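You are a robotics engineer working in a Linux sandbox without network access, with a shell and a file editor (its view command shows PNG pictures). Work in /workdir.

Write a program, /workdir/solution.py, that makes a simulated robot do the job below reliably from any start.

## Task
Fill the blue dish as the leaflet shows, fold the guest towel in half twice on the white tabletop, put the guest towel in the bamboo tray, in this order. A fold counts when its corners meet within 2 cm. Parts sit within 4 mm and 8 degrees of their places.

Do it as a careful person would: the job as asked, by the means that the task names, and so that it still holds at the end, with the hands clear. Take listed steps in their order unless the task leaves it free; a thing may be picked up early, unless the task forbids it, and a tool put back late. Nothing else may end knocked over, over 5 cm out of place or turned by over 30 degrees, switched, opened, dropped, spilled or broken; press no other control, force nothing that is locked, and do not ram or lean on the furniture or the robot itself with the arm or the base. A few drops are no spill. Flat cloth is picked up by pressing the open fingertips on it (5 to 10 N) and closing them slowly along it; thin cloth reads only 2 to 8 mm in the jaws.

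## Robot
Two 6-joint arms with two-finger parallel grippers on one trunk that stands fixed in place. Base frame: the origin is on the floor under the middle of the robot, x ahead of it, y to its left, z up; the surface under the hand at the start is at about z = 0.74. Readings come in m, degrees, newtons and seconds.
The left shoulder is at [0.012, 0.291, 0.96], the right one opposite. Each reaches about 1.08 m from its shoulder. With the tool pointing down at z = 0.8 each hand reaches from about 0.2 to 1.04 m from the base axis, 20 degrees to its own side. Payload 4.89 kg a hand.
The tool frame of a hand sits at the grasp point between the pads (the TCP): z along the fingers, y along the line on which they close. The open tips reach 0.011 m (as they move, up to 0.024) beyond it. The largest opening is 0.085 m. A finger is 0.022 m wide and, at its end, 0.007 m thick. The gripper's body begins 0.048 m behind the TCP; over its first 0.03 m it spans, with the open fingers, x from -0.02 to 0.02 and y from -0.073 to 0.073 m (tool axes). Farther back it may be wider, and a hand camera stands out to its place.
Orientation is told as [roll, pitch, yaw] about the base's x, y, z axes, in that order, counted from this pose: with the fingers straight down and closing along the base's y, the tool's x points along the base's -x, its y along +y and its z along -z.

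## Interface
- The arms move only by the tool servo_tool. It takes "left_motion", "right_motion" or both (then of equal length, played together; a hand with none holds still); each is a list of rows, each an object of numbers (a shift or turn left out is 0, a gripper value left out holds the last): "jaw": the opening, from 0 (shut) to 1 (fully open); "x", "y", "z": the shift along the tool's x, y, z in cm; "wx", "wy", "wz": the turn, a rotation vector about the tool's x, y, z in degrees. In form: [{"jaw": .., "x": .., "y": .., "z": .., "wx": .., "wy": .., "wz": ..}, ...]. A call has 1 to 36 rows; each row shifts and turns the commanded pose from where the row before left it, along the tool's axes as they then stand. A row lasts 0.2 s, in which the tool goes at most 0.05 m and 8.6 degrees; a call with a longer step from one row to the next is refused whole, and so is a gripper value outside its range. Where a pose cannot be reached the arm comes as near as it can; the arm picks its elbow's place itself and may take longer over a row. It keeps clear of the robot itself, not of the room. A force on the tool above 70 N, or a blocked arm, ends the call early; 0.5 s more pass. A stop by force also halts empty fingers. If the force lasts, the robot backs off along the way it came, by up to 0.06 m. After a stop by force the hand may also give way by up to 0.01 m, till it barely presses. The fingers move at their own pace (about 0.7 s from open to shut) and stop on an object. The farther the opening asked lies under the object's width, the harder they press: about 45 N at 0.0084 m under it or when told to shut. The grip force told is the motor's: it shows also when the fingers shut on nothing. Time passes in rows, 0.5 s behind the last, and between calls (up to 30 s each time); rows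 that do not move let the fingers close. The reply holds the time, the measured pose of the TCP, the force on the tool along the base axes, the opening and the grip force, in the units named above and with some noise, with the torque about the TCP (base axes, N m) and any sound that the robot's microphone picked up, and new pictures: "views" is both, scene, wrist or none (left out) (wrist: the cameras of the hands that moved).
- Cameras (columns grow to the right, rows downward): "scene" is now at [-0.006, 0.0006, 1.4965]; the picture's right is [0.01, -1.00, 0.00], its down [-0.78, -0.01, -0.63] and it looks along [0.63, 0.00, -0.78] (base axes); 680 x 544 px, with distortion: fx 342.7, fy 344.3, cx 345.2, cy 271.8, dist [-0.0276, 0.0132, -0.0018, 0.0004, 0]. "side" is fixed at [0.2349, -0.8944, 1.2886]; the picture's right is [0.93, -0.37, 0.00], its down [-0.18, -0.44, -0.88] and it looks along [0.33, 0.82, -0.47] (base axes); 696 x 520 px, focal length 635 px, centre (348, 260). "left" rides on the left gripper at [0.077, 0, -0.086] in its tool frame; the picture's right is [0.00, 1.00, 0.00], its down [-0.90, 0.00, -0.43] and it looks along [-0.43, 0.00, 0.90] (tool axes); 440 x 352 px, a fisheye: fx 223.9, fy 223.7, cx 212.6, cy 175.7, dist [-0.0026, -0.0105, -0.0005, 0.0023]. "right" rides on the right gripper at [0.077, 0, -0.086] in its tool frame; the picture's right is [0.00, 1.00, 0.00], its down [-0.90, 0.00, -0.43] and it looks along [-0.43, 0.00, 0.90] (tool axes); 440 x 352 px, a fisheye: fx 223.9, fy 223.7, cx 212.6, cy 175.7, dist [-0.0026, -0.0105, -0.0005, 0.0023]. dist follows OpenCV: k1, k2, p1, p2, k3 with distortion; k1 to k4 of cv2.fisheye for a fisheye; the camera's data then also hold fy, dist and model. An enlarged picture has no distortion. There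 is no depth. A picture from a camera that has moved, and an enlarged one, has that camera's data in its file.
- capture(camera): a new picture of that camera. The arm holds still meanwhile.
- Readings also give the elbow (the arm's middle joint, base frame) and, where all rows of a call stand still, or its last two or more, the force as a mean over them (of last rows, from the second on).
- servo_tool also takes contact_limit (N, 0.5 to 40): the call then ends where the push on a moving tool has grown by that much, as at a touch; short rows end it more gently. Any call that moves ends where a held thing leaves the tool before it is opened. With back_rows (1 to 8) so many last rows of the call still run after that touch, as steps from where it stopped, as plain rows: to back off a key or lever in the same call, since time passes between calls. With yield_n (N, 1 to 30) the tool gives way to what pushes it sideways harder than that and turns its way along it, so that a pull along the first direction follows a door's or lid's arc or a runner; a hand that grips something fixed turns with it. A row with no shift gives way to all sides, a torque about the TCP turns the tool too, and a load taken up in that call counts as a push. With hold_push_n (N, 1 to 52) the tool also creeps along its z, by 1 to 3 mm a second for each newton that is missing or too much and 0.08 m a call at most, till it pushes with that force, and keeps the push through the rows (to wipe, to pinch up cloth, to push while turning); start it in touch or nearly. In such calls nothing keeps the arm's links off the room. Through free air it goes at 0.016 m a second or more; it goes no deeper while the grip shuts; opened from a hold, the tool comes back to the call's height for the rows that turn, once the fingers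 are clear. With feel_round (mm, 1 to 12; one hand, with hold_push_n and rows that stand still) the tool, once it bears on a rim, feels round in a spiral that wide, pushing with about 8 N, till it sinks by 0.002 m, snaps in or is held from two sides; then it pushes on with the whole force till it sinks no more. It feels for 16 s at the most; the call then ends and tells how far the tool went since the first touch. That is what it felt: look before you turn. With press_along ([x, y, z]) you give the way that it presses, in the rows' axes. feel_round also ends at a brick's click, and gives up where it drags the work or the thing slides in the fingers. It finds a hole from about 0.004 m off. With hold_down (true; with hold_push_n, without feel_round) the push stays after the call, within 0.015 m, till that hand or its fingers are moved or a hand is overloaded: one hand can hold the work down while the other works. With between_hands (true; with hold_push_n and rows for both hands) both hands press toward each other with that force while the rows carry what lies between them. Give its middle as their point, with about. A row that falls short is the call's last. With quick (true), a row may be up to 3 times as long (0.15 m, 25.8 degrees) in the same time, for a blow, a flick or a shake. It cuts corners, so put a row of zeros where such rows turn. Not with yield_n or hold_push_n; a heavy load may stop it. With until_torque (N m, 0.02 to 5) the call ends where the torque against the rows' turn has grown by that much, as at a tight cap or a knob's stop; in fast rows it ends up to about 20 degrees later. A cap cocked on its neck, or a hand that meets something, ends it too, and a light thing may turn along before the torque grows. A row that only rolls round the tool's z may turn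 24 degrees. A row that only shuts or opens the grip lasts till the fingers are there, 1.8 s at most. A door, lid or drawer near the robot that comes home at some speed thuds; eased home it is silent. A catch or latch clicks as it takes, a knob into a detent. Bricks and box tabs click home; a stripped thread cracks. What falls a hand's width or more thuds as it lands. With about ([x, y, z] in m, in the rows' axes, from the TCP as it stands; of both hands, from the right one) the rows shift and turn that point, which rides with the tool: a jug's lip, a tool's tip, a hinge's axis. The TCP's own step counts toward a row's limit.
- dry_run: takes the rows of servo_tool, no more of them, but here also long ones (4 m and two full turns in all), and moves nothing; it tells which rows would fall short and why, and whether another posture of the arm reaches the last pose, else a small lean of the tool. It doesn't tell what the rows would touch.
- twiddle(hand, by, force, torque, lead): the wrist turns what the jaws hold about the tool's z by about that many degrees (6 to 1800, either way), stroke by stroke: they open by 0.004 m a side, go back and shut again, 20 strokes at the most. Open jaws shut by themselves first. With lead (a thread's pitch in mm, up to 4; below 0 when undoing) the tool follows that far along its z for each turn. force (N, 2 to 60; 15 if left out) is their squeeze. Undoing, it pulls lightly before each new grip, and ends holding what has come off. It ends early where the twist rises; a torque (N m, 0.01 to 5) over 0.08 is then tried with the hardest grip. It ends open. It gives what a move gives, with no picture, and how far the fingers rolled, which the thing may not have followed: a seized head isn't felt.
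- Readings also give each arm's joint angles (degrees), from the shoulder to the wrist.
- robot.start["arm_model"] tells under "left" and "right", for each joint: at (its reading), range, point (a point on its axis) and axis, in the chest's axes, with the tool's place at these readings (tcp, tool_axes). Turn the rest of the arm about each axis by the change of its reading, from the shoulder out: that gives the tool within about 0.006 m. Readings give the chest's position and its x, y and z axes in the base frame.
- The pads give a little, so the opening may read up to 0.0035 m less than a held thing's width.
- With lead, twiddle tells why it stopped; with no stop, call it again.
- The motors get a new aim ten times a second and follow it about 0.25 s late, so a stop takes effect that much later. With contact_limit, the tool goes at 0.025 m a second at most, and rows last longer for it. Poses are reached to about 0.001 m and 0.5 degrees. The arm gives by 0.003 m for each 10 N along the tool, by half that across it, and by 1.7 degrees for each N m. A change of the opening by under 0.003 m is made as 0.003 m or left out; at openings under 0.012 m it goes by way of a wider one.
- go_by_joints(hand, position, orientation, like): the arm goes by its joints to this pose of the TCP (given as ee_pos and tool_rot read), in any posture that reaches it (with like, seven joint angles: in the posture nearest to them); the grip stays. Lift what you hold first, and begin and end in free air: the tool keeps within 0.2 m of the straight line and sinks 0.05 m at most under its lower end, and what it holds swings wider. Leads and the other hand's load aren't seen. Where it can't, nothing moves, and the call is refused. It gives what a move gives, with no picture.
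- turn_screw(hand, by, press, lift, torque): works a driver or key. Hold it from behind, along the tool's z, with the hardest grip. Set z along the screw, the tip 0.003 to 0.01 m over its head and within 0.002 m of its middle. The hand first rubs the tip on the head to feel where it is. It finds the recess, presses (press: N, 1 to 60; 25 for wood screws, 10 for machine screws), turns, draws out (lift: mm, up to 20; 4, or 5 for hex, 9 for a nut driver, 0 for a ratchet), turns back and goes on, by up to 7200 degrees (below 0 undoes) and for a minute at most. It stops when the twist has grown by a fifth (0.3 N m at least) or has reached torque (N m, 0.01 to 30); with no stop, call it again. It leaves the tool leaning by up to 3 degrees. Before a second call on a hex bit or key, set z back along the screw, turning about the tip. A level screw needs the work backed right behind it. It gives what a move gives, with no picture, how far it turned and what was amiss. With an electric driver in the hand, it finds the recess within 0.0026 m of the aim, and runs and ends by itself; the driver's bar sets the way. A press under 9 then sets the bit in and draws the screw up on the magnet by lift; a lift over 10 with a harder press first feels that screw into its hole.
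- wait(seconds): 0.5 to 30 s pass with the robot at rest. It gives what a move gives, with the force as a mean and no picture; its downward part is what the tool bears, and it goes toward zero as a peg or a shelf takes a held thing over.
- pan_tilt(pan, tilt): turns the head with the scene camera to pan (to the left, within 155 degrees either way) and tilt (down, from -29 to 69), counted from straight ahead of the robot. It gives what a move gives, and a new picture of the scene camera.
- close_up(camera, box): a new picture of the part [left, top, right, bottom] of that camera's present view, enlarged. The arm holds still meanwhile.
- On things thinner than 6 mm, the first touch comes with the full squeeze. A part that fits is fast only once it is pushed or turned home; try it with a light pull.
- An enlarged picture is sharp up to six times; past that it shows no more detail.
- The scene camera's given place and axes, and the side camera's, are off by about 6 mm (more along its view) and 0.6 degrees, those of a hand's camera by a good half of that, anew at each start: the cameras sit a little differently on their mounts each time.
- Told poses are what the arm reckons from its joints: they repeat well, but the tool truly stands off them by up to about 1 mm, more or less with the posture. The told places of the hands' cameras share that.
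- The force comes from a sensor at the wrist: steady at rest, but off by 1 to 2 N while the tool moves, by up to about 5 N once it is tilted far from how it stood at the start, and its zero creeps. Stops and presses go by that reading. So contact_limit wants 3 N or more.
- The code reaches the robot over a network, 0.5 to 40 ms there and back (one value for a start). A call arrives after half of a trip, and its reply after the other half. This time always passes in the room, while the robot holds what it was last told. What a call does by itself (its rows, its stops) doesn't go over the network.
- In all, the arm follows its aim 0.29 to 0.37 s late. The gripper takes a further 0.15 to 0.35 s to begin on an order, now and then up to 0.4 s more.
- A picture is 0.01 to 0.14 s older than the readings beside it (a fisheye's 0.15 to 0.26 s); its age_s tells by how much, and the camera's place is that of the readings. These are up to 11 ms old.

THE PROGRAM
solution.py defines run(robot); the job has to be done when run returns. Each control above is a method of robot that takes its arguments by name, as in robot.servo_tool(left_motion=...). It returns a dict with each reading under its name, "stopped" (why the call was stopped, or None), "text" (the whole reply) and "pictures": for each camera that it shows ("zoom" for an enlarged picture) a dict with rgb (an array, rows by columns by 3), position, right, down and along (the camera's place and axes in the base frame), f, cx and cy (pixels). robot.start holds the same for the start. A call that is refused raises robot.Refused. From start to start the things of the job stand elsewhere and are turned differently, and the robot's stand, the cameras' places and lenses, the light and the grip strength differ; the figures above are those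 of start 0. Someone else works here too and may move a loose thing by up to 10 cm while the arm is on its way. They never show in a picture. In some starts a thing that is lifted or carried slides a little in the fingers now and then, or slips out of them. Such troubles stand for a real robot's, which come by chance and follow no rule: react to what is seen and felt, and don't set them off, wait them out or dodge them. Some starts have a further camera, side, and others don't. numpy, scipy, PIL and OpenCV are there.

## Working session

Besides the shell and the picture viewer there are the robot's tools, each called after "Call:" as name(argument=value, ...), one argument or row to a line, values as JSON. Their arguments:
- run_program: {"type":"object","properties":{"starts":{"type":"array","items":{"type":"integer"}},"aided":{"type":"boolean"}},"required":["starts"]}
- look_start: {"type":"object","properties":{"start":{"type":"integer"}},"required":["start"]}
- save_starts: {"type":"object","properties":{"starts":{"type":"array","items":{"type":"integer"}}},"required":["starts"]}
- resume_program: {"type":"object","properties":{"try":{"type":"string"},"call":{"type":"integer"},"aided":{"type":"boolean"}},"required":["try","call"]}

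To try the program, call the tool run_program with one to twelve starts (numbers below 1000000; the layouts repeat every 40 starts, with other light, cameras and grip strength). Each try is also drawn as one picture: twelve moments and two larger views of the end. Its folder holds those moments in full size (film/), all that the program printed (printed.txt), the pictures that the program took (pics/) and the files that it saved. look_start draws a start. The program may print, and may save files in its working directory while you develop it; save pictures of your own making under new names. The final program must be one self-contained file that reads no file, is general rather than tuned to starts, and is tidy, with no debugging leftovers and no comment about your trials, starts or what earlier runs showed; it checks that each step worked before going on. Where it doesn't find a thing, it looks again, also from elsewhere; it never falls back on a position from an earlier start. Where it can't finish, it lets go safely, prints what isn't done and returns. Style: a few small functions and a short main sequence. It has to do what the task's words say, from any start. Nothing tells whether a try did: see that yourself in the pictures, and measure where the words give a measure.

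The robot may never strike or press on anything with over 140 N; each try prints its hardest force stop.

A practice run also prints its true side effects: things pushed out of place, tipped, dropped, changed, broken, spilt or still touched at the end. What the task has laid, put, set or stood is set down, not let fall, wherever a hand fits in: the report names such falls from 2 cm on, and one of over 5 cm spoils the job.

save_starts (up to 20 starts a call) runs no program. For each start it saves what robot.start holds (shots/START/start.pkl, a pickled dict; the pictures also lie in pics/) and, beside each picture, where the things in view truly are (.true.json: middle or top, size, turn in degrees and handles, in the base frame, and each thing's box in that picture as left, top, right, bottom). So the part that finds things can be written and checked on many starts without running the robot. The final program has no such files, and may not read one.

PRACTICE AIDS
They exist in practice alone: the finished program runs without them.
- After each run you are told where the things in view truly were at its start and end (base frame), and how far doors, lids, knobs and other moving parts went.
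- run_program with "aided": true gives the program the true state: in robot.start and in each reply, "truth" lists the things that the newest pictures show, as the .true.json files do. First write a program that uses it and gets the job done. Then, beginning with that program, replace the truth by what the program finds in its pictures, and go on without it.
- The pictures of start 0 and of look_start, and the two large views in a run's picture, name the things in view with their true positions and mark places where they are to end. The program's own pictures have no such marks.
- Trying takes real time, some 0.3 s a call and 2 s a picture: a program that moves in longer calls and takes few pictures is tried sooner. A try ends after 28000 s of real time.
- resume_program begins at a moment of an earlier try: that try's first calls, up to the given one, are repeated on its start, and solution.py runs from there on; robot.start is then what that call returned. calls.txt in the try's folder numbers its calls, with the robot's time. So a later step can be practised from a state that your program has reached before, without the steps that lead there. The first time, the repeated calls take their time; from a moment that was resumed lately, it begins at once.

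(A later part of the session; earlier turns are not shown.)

View /workdir/tmp/m0.png

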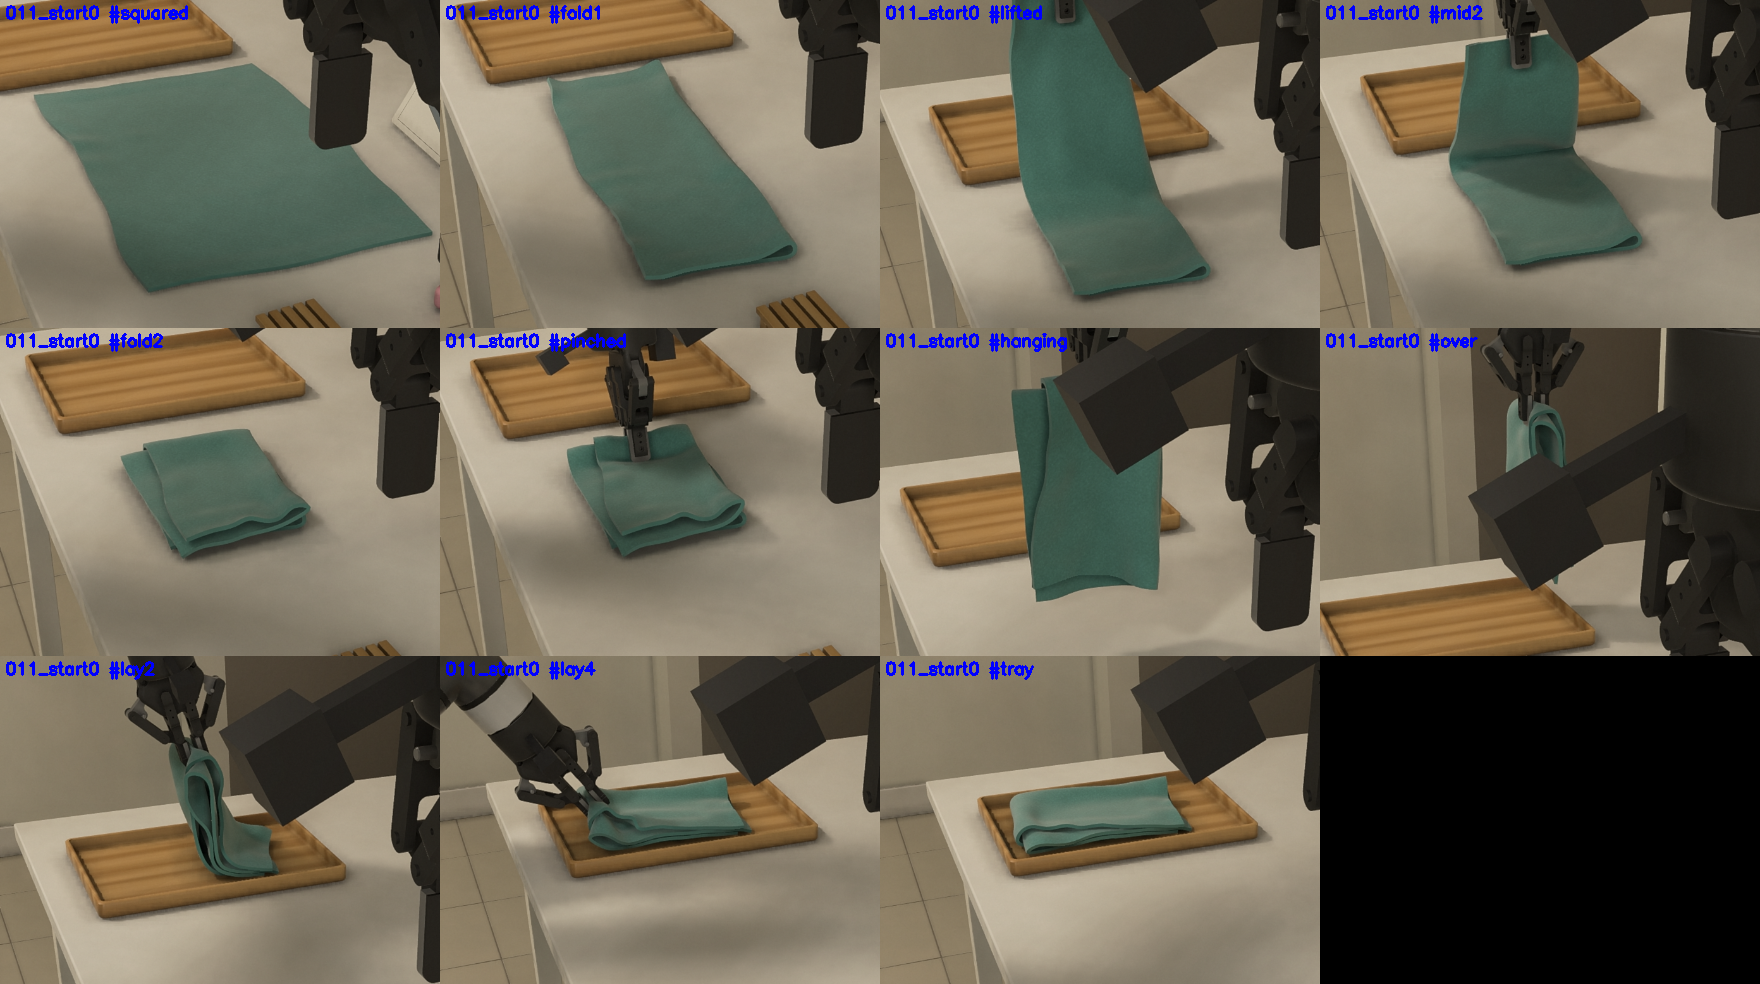

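```bash
cd /workdir; grep -n -E 'mid1|fold1' runs/011_start8/log.txt | cut -c1-40; sed -n 44,56p runs/011_start8/calls.txt; python3 - <<'EOF'
import pickle,numpy as np
st=pickle.load(open('/workdir/shots/8/start.pkl','rb')); l=st['pictures']['side']; print({k:v for k,v in l.items() if k!='rgb'})
d=np.array([0.54,-0.12,0.765])-l['position']; print(l['cx']+l['f']*(d@l['right'])/(d@l['along']), l['cy']+l['f']*(d@l['down'])/(d@l['along']), d@l['along'])
EOF
```

```text
16:#47 t92 TOWEL mid1 C0 [524. 289. 743.
17:#57 t112 TOWEL fold1 C0 [536. 288. 74
44 89.2 s servo_tool
45 92.0 s servo_tool
46 92.0 s close_up
47 92.1 s close_up
48 94.9 s servo_tool
49 96.4 s servo_tool
50 98.8 s servo_tool
51 100.4 s servo_tool
52 102.7 s servo_tool
53 104.7 s servo_tool
54 108.3 s servo_tool
55 111.7 s servo_tool
56 111.8 s close_up
{'position': array([-0.0027,  0.7549,  1.1592]), 'right': array([-0.7426, -0.6698,  0.    ]), 'down': array([-0.2406,  0.2668, -0.9332]), 'along': array([ 0.6251, -0.693 , -0.3593]), 'f': 644.9, 'cx': 348.0, 'cy': 260.0, 'age_s': 0.078}
456.55209984647206 262.2959191168027 1.0871835300000001
```

```bash
cd /workdir; ls; ls src dev tmp runs | head -120; wc -l src/*.py; cat tmp/build.sh
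```

```text
dev
pics
runs
shots
solution.py
src
start0
tmp
dev:
e1.py
e2.py
e3.py
e4.py
e5.py
hooks.py
lib0.py
m_dish.py
m_towel.py
vis0.py

runs:
002_start0
003_start0
004_start0
004_start2
004_start7
005_start0
005_start11
005_start19
005_start2
005_start7
006_start0
006_start11
006_start2
006_start3
006_start4
006_start7
007_start1
007_start12
007_start13
007_start17
007_start18
007_start4
007_start5
007_start7
008_start12
008_start13
008_start17
008_start4
008_start5
008_start7
009_start0
009_start12
009_start16
009_start5
009_start7
009_start9
010_start0
010_start1
010_start16
010_start2
010_start5
010_start9
011_start0
011_start2
011_start5
011_start6
011_start7
011_start8

src:
a_head.py
b_vision.py
c_rig.py
d_find.py
e_dish.py
f_towel.py

tmp:
a.png
b.png
b_vision_old.py
build.sh
dishres.py
m0.png
m1.png
mont.py
pics.py
sp.py
t1.py
t2.py
t3.py
t3b.py
t4.py
   54 src/a_head.py
  138 src/b_vision.py
  128 src/c_rig.py
   61 src/d_find.py
  118 src/e_dish.py
  177 src/f_towel.py
  676 total
cd /workdir; cat src/a_head.py src/b_vision.py src/c_rig.py src/d_find.py src/e_dish.py src/f_towel.py "$@" dev/hooks.py > solution.py; python3 -c "exec(open('/workdir/solution.py').read())"; python3 -m pyflakes solution.py 2>/dev/null | head
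```

```bash
cd /workdir; cat src/a_head.py src/b_vision.py
```

```text
"""Fill the soap dish, fold the guest towel twice and lay it in the bamboo tray."""
from collections import namedtuple

import cv2
import numpy as np
from scipy.optimize import least_squares
from scipy.spatial.transform import Rotation

TABLE = 0.74
UP = np.array([0.0, 0.0, 1.0])


class Failed(Exception):
    """A step could not be done."""


# ---------------------------------------------------------------- geometry

def unit(v):
    return np.asarray(v, float) / np.linalg.norm(v)


def distance(a, b):
    """The distance as seen from above."""
    return np.hypot(a[0] - b[0], a[1] - b[1])


def heading(v):
    return np.degrees(np.arctan2(v[1], v[0]))


def direction(yaw):
    return np.array([np.cos(np.radians(yaw)), np.sin(np.radians(yaw)), 0.0])


def turn(rotation_vector):
    return Rotation.from_rotvec(rotation_vector, degrees=True).as_matrix()


def half_turn(yaw):
    """The same line as yaw, told between -90 and 90 degrees."""
    return (yaw + 90) % 180 - 90


def at(point, height):
    """The point at that height over the table."""
    return np.array([point[0], point[1], TABLE + height])


def box(length, width, low, high, rounding=0.0):
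    """Centres of the corner roundings of a box that is given in millimetres."""
    x, y = length / 2 - rounding, width / 2 - rounding
    return np.array([(i, j, k) for i in (-x, x) for j in (-y, y) for k in (low + rounding, high - rounding)]) / 1000


# ---------------------------------------------------------------- things

# A thing's colour is told against the table's white: its range of hues, its least chroma and its least brightness.
# Its points, swollen by its rounding, span its outline.
Thing = namedtuple("Thing", "name hues chroma brightness points rounding")
# A thing's pose: yaw in degrees, lift is the height of its foot over the table.
Pose = namedtuple("Pose", "x y yaw lift", defaults=[0.0])

DISH = Thing("dish", (105, 160), 0.13, 0.0, np.vstack([box(143, 65.7, 8, 16, 3.6), box(143, 63, 0, 8, 3.6)]), 0.0036)
DRAINER = Thing("drainer", (-75, -51), 0.22, 0.25, np.vstack([box(84.4, 54.3, 13.5, 17), box(69, 54.3, 0, 13)]), 0.0)
SOAP = Thing("soap", (-15, 40), 0.14, 0.25, box(67.6, 43.4, 0, 22, 5), 0.005)
BRUSH = Thing("nailbrush", (-53, -22), 0.18, 0.0, box(31.5, 53.5, 12, 28, 4.2), 0.0042)
TRAY = Thing("tray", (-75, -48), 0.22, 0.0, box(320, 230, 0, 22, 5), 0.005)
TOWEL = Thing("towel", (165, 205), 0.15, 0.0, box(277, 421, 0, 5), 0.0)


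def size(thing):
    """Length, width and height of the top."""
    return thing.points.max(0) * [2, 2, 1] + np.array([2, 2, 1]) * thing.rounding


def placed(points, pose):
    return np.asarray(points) @ turn(UP * pose.yaw).T + at(pose, pose.lift)


# ---------------------------------------------------------------- pictures

SIDES = np.array([direction(yaw)[:2] for yaw in range(0, 360, 6)])


def project(picture, points):
    """Pixels and depths of points in a picture without distortion."""
    offset = np.asarray(points) - picture["position"]
    depth = offset @ picture["along"]
    plane = np.stack([offset @ picture["right"], offset @ picture["down"]], -1) / depth[..., None]
    return plane * picture["f"] + [picture["cx"], picture["cy"]], depth


def on_level(picture, pixels, height):
    """Where the rays through pixels meet the level at that height over the table."""
    plane = (np.asarray(pixels, float) - [picture["cx"], picture["cy"]]) / picture["f"]
    rays = plane @ np.array([picture["right"], picture["down"]]) + picture["along"]
    return picture["position"] + rays * ((TABLE + height - picture["position"][2]) / rays[..., 2:])


def colours(rgb):
    """Hue, chroma and brightness of each pixel against the white of the table."""
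    logs = np.log(cv2.GaussianBlur(rgb.astype(np.float32), (0, 0), 1.2) + 4)
    pale = (np.abs(logs[..., [0, 2]] - logs[..., [1]] - [0.04, -0.08]) < [0.13, 0.17]).all(-1)
    whites = logs[pale] if pale.any() else logs.reshape(-1, 3)
    whites = whites[whites[:, 1] >= np.median(whites[:, 1])]
    red, blue = (logs[..., k] - logs[..., 1] - np.median(whites[:, k] - whites[:, 1]) for k in (0, 2))
    return np.degrees(np.arctan2(blue, red)), np.hypot(red, blue), np.exp(logs.max(-1) - np.median(whites[:, 1]))


def outlines(picture, thing):
    """The outlines, in pixels, of all patches in the thing's colour, the largest first."""
    hue, chroma, brightness = colours(picture["rgb"])
    low, high = thing.hues
    mask = (((hue - low) % 360 < high - low) & (chroma > thing.chroma) & (brightness > thing.brightness)).astype(np.uint8)
    for finger in picture["fingers"]:
        cv2.fillConvexPoly(mask, cv2.convexHull(project(picture, finger)[0].round().astype(np.int32)), 0)
    mask = cv2.morphologyEx(mask, cv2.MORPH_OPEN, np.ones((3, 3), np.uint8))
    gap = int(0.003 * picture["f"] / (picture["position"][2] - TABLE)) * 2 + 3
    mask = cv2.morphologyEx(mask, cv2.MORPH_CLOSE, np.ones((gap, gap), np.uint8))
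    found = cv2.findContours(mask, cv2.RETR_EXTERNAL, cv2.CHAIN_APPROX_NONE)[0]
    return [outline[:, 0] for outline in sorted(found, key=cv2.contourArea, reverse=True) if cv2.contourArea(outline) > 40]


def misfit(picture, hull, thing, pose):
    """By how many pixels a patch's hull stands out from the thing's shape on every side."""
    pixels, depth = project(picture, placed(thing.points, pose))
    return (hull @ SIDES.T).max(0) - (pixels @ SIDES.T + (thing.rounding * picture["f"] / depth)[:, None]).max(0)


def fit(picture, hull, thing, guess, free):
    """The pose near guess in which the thing, hidden in part or not, shows this hull, and the share of sides that match."""
    def misfits(values):
        gaps = misfit(picture, hull, thing, Pose(*values, *guess[free:]))
        return np.where(gaps > 0, gaps, -2 * np.log1p(np.abs(gaps) / 2))
    result = least_squares(misfits, guess[:free], x_scale=[0.001, 0.001, 1, 0.001][:free], max_nfev=40)
    result = least_squares(misfits, result.x, x_scale=[0.001, 0.001, 1, 0.001][:free], max_nfev=40, loss="cauchy", f_scale=1.5)
    return Pose(*result.x, *guess[free:]), np.exp(-(result.fun / 2.5) ** 2).mean()


Sighting = namedtuple("Sighting", "pose match hull")


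def sightings(picture, thing, guess=None, lifts=()):
    """Where the thing may be, the best match first. Near a guess it may be hidden in part or seen in pieces.

    With lifts, its height is measured too and taken to be one of these if it is near enough.
    """
    lift, ahead = (guess.lift, guess.yaw) if guess else (0.0, 0.0)
    hulls = [cv2.convexHull(outline)[:, 0] for outline in outlines(picture, thing)]
    found = []
    for hull in hulls:
        flat = on_level(picture, hull, lift + thing.points[:, 2].mean())[:, :2].astype(np.float32)
        if not (0.02 if guess else 0.5) < cv2.contourArea(flat) / size(thing)[:2].prod() < 2.5:
            continue
        (x, y), _, yaw = cv2.minAreaRect(flat)
        for start in [Pose(x, y, yaw, lift), Pose(x, y, yaw + 90, lift)] + [guess] * bool(guess):
            pose = fit(picture, hull, thing, start, 4 if lifts else 3)[0]
            pieces = np.vstack([hull] + [piece for piece in hulls if misfit(picture, piece, thing, pose).max() < 6])
            pose, match = fit(picture, pieces, thing, pose, 4 if lifts else 3)
            nearest = min(lifts, key=lambda known: abs(known - pose.lift), default=np.inf)
            if abs(nearest - pose.lift) < 0.0045:
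                pose = fit(picture, pieces, thing, pose._replace(lift=nearest), 3)[0]
            if not guess or distance(pose, guess) < 0.14:
                found.append(Sighting(pose._replace(yaw=ahead + half_turn(pose.yaw - ahead)), match, pieces))
    return sorted(found, key=lambda seen: (2 * distance(seen.pose, guess) if guess else 0) - seen.match)


def corrected(picture, error):
    """The picture with its camera shifted (mm) and turned (degrees) along the camera's own axes."""
    axes = np.array([picture["right"], picture["down"], picture["along"]], float)
    right, down, along = turn(error[3:]).T @ axes
    return dict(picture, position=picture["position"] + error[:3] @ axes / 1000, right=right, down=down, along=along)


def mount_error(views, thing, pose):
    """The camera's error on its mount that makes all (picture, hull) views of a thing agree, and the misfit left."""
    def misfits(values):
        gaps = [misfit(corrected(picture, values[3:]), hull, thing, Pose(*values[:3])) for picture, hull in views]
        return np.concatenate([*gaps, values[3:] / [2, 2, 3, 0.15, 0.15, 0.15]])
    result = least_squares(misfits, [*pose[:3]] + [0] * 6, x_scale=[0.001, 0.001] + [1] * 7, loss="soft_l1", f_scale=1.5)
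    return result.x[3:], np.abs(result.fun[:-6]).mean()


def divider_side(picture, dish):
    """Above 0 if the dish's divider lies ahead of its middle, below 0 if behind."""
    along, across = np.meshgrid(np.arange(-40, 40.1, 0.5), np.arange(-18, 18.1, 1.0))
    pixels = project(picture, placed(np.stack([along, across, 0 * along + 14], -1) / 1000, dish))[0]
    grey = cv2.remap(picture["rgb"].mean(-1).astype(np.float32), pixels.astype(np.float32), None, cv2.INTER_LINEAR)
    edges = np.abs(np.diff(np.log(np.median(grey, 0) + 4)))
    return edges[-56:].sum() - edges[:56].sum()
```

```bash
cd /workdir; cat src/c_rig.py src/d_find.py src/e_dish.py
```

```text
# ---------------------------------------------------------------- arms

# A hand's pose is [x, y, z, yaw, lean x, lean y]: the fingers point down and, by lean degrees, along x and y.
HANDS = ("left", "right")
ARM_BASES = {"left": (0.06, 0.42), "right": (0.06, -0.42)}
PARKED = {"left": [0.42, 0.62, 1.1, 0, 0, 0], "right": [0.42, -0.62, 1.1, 0, 0, 0]}
WRIST_REACH = 0.905
HAND_LENGTH = 0.26
OPEN = 0.085


def tool_axes(pose):
    return turn(np.cross([*pose[4:], 0], UP)) @ turn(UP * pose[3]) @ np.diag([-1.0, 1.0, -1.0])


def hand_pose(readings, hand):
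    axes = Rotation.from_euler("xyz", readings[hand + "_tool_rot"], degrees=True).as_matrix()
    lean = -axes[:2, 2] / max(np.hypot(*axes[:2, 2]), 1e-9) * np.degrees(np.arccos(min(axes[2, 2], 1)))
    yaw = heading(turn(np.cross(UP, [*lean, 0])) @ axes[:, 0])
    return np.array([*readings[hand + "_ee_pos"], yaw, *lean])


def finger_length(opening):
    """How far the fingertips stand out beyond the TCP."""
    return np.interp(opening, [0, 0.02, 0.04, 0.055, 0.07, OPEN], [0.0236, 0.024, 0.0222, 0.0198, 0.0161, 0.0106])


def aim(hand, tips, yaw, opening, lean=(0, 0)):
    """The hand's pose with its fingertips there, leaning further if the arm's reach demands it."""
    lean = np.array(lean[:2], float)
    outward = tips[:2] - tool_axes([0, 0, 0, 0, *lean])[:2, 2] * HAND_LENGTH - ARM_BASES[hand]
    lean += unit(outward) * np.degrees(max(0, np.linalg.norm(outward) - WRIST_REACH) / HAND_LENGTH)
    pose = np.array([*tips, yaw, *lean])
    return shifted(pose, -tool_axes(pose)[:, 2] * finger_length(opening))


def shifted(pose, shift):
    return pose + np.array([*shift, 0, 0, 0])


def rows_along(poses):
    """The rows of servo_tool that lead from the first pose through the others."""
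    rows = []
    for here, there in zip(poses, poses[1:]):
        axes = tool_axes(here)
        twist = Rotation.from_matrix(axes.T @ tool_axes(there)).as_rotvec(degrees=True)
        rows.append(dict(zip(("x", "y", "z", "wx", "wy", "wz"), map(float, [*(there - here)[:3] @ axes * 100, *twist]))))
    return rows


class Rig:
    """The robot with its newest readings and what it has learnt about its cameras."""

    def __init__(self, robot):
        self.robot = robot
        self.readings = dict(robot.start)
        self.mount_errors = {camera: np.zeros(6) for camera in (*HANDS, "scene")}

    def pose(self, hand):
        return hand_pose(self.readings, hand)

    def opening(self, hand):
        return self.readings[hand + "_width"]

    def tips(self, hand):
        pose = self.pose(hand)
        return pose[:3] + tool_axes(pose)[:, 2] * finger_length(self.opening(hand))

    def fingers(self, hand):
        """The corners of a box round each finger."""
        pose, opening = self.pose(hand), self.opening(hand)
        finger = box(26, 16, -30, 1000 * finger_length(opening))
        return [(finger + [0, side * (opening / 2 + 0.008), 0]) @ tool_axes(pose).T + pose[:3] for side in (-1, 1)]

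    def servo(self, rows, **options):
        """Play the rows of each hand; a stop that was not asked for is a failure."""
        for first in range(0, len(next(iter(rows.values()))), 36):
            reply = self.robot.servo_tool(**{hand + "_motion": rows[hand][first:first + 36] for hand in rows}, **options)
            self.readings.update(reply)
            if reply["stopped"] and "contact_limit" not in options:
                raise Failed(reply["stopped"])

    def follow(self, paths, **options):
        self.servo({hand: rows_along([self.pose(hand), *path]) + [{}] for hand, path in paths.items()}, **options)

    def move(self, goals, step=0.04, **options):
        """Take the hands straight to their goals, step metres a row at most."""
        ways = np.array([goal - self.pose(hand) for hand, goal in goals.items()])
        rows = int(max(np.linalg.norm(ways[:, :3], axis=1).max() / step, np.linalg.norm(ways[:, 3:], axis=1).max() / 7.5)) + 1
        self.follow({hand: np.linspace(self.pose(hand), goal, rows + 1)[1:] for hand, goal in goals.items()}, **options)

    def shift(self, hands, shift, step=0.02, **options):
        self.move({hand: shifted(self.pose(hand), shift) for hand in hands}, step, **options)

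    def feel_down(self, hand, depth):
        """Sink gently by depth or until something is touched, and ease off again."""
        count = min(int(depth / 0.0015) + 1, 35)
        path = [shifted(self.pose(hand), -UP * sunk) for sunk in [*np.linspace(0, depth, count + 1), depth - 0.001]]
        self.servo({hand: rows_along(path)}, contact_limit=4, back_rows=1)

    def grip(self, hands, opening, rows=1):
        self.servo({hand: [{"jaw": float(width / OPEN)} for width in np.linspace(self.opening(hand), opening, rows + 1)[1:].clip(0, OPEN)]
                    + [{}] for hand in hands})

    def rise(self, hands, height):
        for hand in hands:
            if self.tips(hand)[2] < TABLE + height - 0.005:
                self.shift([hand], UP * (TABLE + height - self.tips(hand)[2]))

    def park(self, hands=HANDS):
        self.rise(hands, 0.12)
        self.move({hand: np.array(PARKED[hand], float) for hand in hands})

    def look(self, camera, centre, radius):
        """An enlarged picture of a round patch of the table."""
        lens = self.robot.start["pictures"][camera]
        rim = centre + np.array([direction(yaw) for yaw in range(0, 360, 15)]) * radius
        if camera in HANDS:
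            then, now = hand_pose(self.robot.start, camera), self.pose(camera)
            rim = (rim - now[:3]) @ tool_axes(now) @ tool_axes(then).T + then[:3]
        x, y, z = np.array([lens["right"], lens["down"], lens["along"]]) @ (rim - lens["position"]).T
        spread = np.arctan2(np.hypot(x, y), z) / np.hypot(x, y) if camera in HANDS else 1 / np.maximum(z, 0.01)
        pixels = (np.array([x, y]).T * spread[:, None] * lens["f"] + [lens["cx"], lens["cy"]]).clip(0, lens["rgb"].shape[1::-1])
        reply = self.robot.close_up(camera=camera, box=[int(edge) for edge in (*pixels.min(0), *pixels.max(0))])
        fingers = self.fingers(camera) if camera in HANDS else []
        return corrected(dict(reply["pictures"]["zoom"], fingers=fingers), self.mount_errors[camera])


# ---------------------------------------------------------------- finding things

def in_row(pose, tray):
    """Whether a pose lies in one row with the tray, as the things of the job do. The leaflet's pictures stand behind."""
    return abs(pose.x - tray.x) < 0.25 and -1.03 < pose.y - tray.y < 0.25


def survey(rig, thing, tray=None):
    """The thing's rough pose from the scene camera."""
    centre, radius = (at((tray.x + 0.1, tray.y - 0.4), 0), 0.66) if tray else (at((0.8, 0), 0), 0.9)
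    for attempt in range(2):
        rig.park()
        if attempt:
            rig.shift(HANDS, [-0.1, 0, 0.1])
        for pose, match, _ in sightings(rig.look("scene", centre, radius), thing):
            if match > 0.55 and (in_row(pose, tray) if tray else pose.x > 0.3):
                return pose
    raise Failed(f"the {thing.name} is not to be seen")


def hover(rig, hand, thing, pose, yaw):
    """Hold the open hand over the thing and take a picture of it."""
    length = size(thing)[0]
    rig.move({hand: aim(hand, at(pose, max(0.11, 0.75 * length)), yaw, OPEN)})
    return rig.look(hand, at(pose, pose.lift + 0.01), length / 2 + max(0.04, 0.22 * length))


def best_sighting(picture, thing, guess, tray, lifts=()):
    return next((seen for seen in sightings(picture, thing, guess, lifts) if seen.match > 0.3 and in_row(seen.pose, tray)), None)


def locate(rig, hand, thing, guess, tray, lifts=()):
    """The thing's exact pose from close above; it is sought anew if it is not near the guess."""
    for attempt in range(6):
        seen = best_sighting(hover(rig, hand, thing, guess, half_turn(guess.yaw)), thing, guess, tray, lifts)
        if seen and seen.match > 0.5 and distance(seen.pose, guess) < 0.012:
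            return seen.pose
        guess = seen.pose if seen and attempt != 2 else survey(rig, thing, tray)
    raise Failed(f"the {thing.name} cannot be made out")


def calibrate(rig, hand, thing, guess, tray):
    """Learn how the hand's camera sits on its mount by viewing a thing from three sides; returns the thing's pose."""
    for _ in range(3):
        views = []
        for yaw in (0, -80, 80):
            picture = hover(rig, hand, thing, guess, yaw)
            seen = best_sighting(picture, thing, guess, tray)
            if seen:
                views.append((picture, seen.hull))
                guess = seen.pose
        if len(views) < 3:
            guess = survey(rig, thing, tray)
            continue
        error, rest = mount_error(views, thing, guess)
        if rest < 1.2:
            rig.mount_errors[hand] = error
            return locate(rig, hand, thing, guess, tray)
    raise Failed(f"the views of the {thing.name} do not agree")


# ---------------------------------------------------------------- the dish

# In the leaflet's order: where each part sits along the dish and over the table, and how deep the fingers take it.
Part = namedtuple("Part", "thing along lift depth")
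PARTS = (Part(DRAINER, -0.0234, 0.005, 0.0085), Part(SOAP, -0.0234, 0.022, 0.016), Part(BRUSH, 0.0484, 0.005, 0.013))
CARRY_LIFT = 0.048


def seat(part, dish):
    return Pose(*placed([part.along, 0, 0], dish)[:2], dish.yaw, part.lift)


def is_seated(part, pose, dish):
    goal = seat(part, dish)
    return distance(pose, goal) < 0.003 and abs(half_turn(pose.yaw - goal.yaw)) < 6 and pose.lift == goal.lift


def holding(part, pose):
    """The right hand's pose when it holds the part in that pose."""
    _, width, height = size(part.thing)
    return aim("right", at(pose, pose.lift + height - part.depth), half_turn(pose.yaw), width)


def pick(rig, part, pose):
    """Take the part across its width and lift it just clear of the other things."""
    _, width, height = size(part.thing)
    goal = holding(part, pose)
    rig.grip(["right"], width + 0.012)
    rig.move({"right": shifted(goal, UP * 0.04)})
    rig.move({"right": shifted(goal, UP * (part.depth + 0.001))}, 0.015)
    rig.feel_down("right", rig.pose("right")[2] - goal[2] + 0.001)
    if rig.tips("right")[2] > TABLE + pose.lift + height - 0.002:
        raise Failed(f"the fingers do not get down beside the {part.thing.name}")
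    rig.grip(["right"], width - 0.010, rows=4)
    if abs(rig.opening("right") - width) > 0.004:
        raise Failed(f"the {part.thing.name} is not in the fingers")
    rig.shift(["right"], UP * (CARRY_LIFT - pose.lift), 0.012)


def slide_in_hand(rig, picture, part):
    """How far the part has slid in the fingers from where they took it."""
    _, width, height = size(part.thing)
    tips, yaw = rig.tips("right"), rig.pose("right")[3]
    meant = Pose(*tips[:2], yaw, tips[2] - TABLE + part.depth - height)
    seen = [seen.pose for seen in sightings(picture, part.thing, meant, [meant.lift]) if distance(seen.pose, meant) < 0.03]
    if not seen or abs(rig.opening("right") - width) > 0.004:
        raise Failed(f"the {part.thing.name} has slipped out")
    along = (at(seen[0], 0) - tips) @ direction(yaw)
    return direction(yaw) * along * (abs(along) > 0.002) + UP * (seen[0].lift - meant.lift)


def line_up(rig, part, dish, tray):
    """Bring the held part over its seat, by sight of both; returns its slide in the hand and the dish's pose."""
    for _ in range(4):
        goal = seat(part, dish)
        rig.move({"right": holding(part, goal._replace(lift=CARRY_LIFT))}, 0.025)
        picture = rig.look("right", at(goal, 0.02) - direction(half_turn(dish.yaw)) * 0.03, 0.115)
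        slide = slide_in_hand(rig, picture, part)
        seen = best_sighting(picture, DISH, dish, tray)
        if not seen:
            break
        if distance(seen.pose, dish) < 0.004 and abs(seen.pose.yaw - dish.yaw) < 3:
            return slide, dish
        dish = seen.pose
    raise Failed("the dish is not where it was")


def set_down(rig, part, dish, tray):
    """Lower the held part onto its seat, anew if it lands on the rim, and let go."""
    for _ in range(3):
        slide, dish = line_up(rig, part, dish, tray)
        goal = shifted(holding(part, seat(part, dish)), -slide)
        rig.move({"right": shifted(goal, UP * 0.03)}, 0.01)
        rig.move({"right": shifted(goal, UP * 0.015)}, 0.008)
        rig.feel_down("right", 0.017)
        if rig.pose("right")[2] < goal[2] + 0.008:
            break
    rig.grip(["right"], rig.opening("right") + 0.010, rows=3)
    rig.shift(["right"], UP * 0.04, 0.01)
    rig.grip(["right"], OPEN)


def let_go(rig, hand):
    """Set down whatever the hand may hold, open it and lift it clear."""
    if rig.readings[hand + "_gripper_force"] > 5:
        rig.feel_down(hand, np.clip(rig.tips(hand)[2] - TABLE - 0.005, 0.001, 0.06))
    rig.grip([hand], min(rig.opening(hand) + 0.014, OPEN))
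    rig.rise([hand], 0.11)
    rig.grip([hand], OPEN)


def put_in_dish(rig, part, dish, tray):
    """Put one part in its place and check it there; returns the dish's pose."""
    pose = survey(rig, part.thing, tray)
    for tries_left in range(6, -1, -1):
        dish = locate(rig, "right", DISH, dish, tray)
        pose = locate(rig, "right", part.thing, pose, tray, (0.0, part.lift))
        if is_seated(part, pose, dish):
            return dish
        if tries_left:
            try:
                pick(rig, part, pose)
                set_down(rig, part, dish, tray)
            except Failed as trouble:
                print("Trying again:", trouble)
                let_go(rig, "right")
            pose = Pose(*rig.tips("right")[:2], rig.pose("right")[3], part.lift)
    raise Failed(f"the {part.thing.name} is not in its place")


def fill_dish(rig, tray):
    dish = calibrate(rig, "right", DISH, survey(rig, DISH, tray), tray)
    if divider_side(hover(rig, "right", DISH, dish, half_turn(dish.yaw)), dish) < 0:
        dish = dish._replace(yaw=dish.yaw + 180)
    for part in PARTS:
        dish = put_in_dish(rig, part, dish, tray)
```

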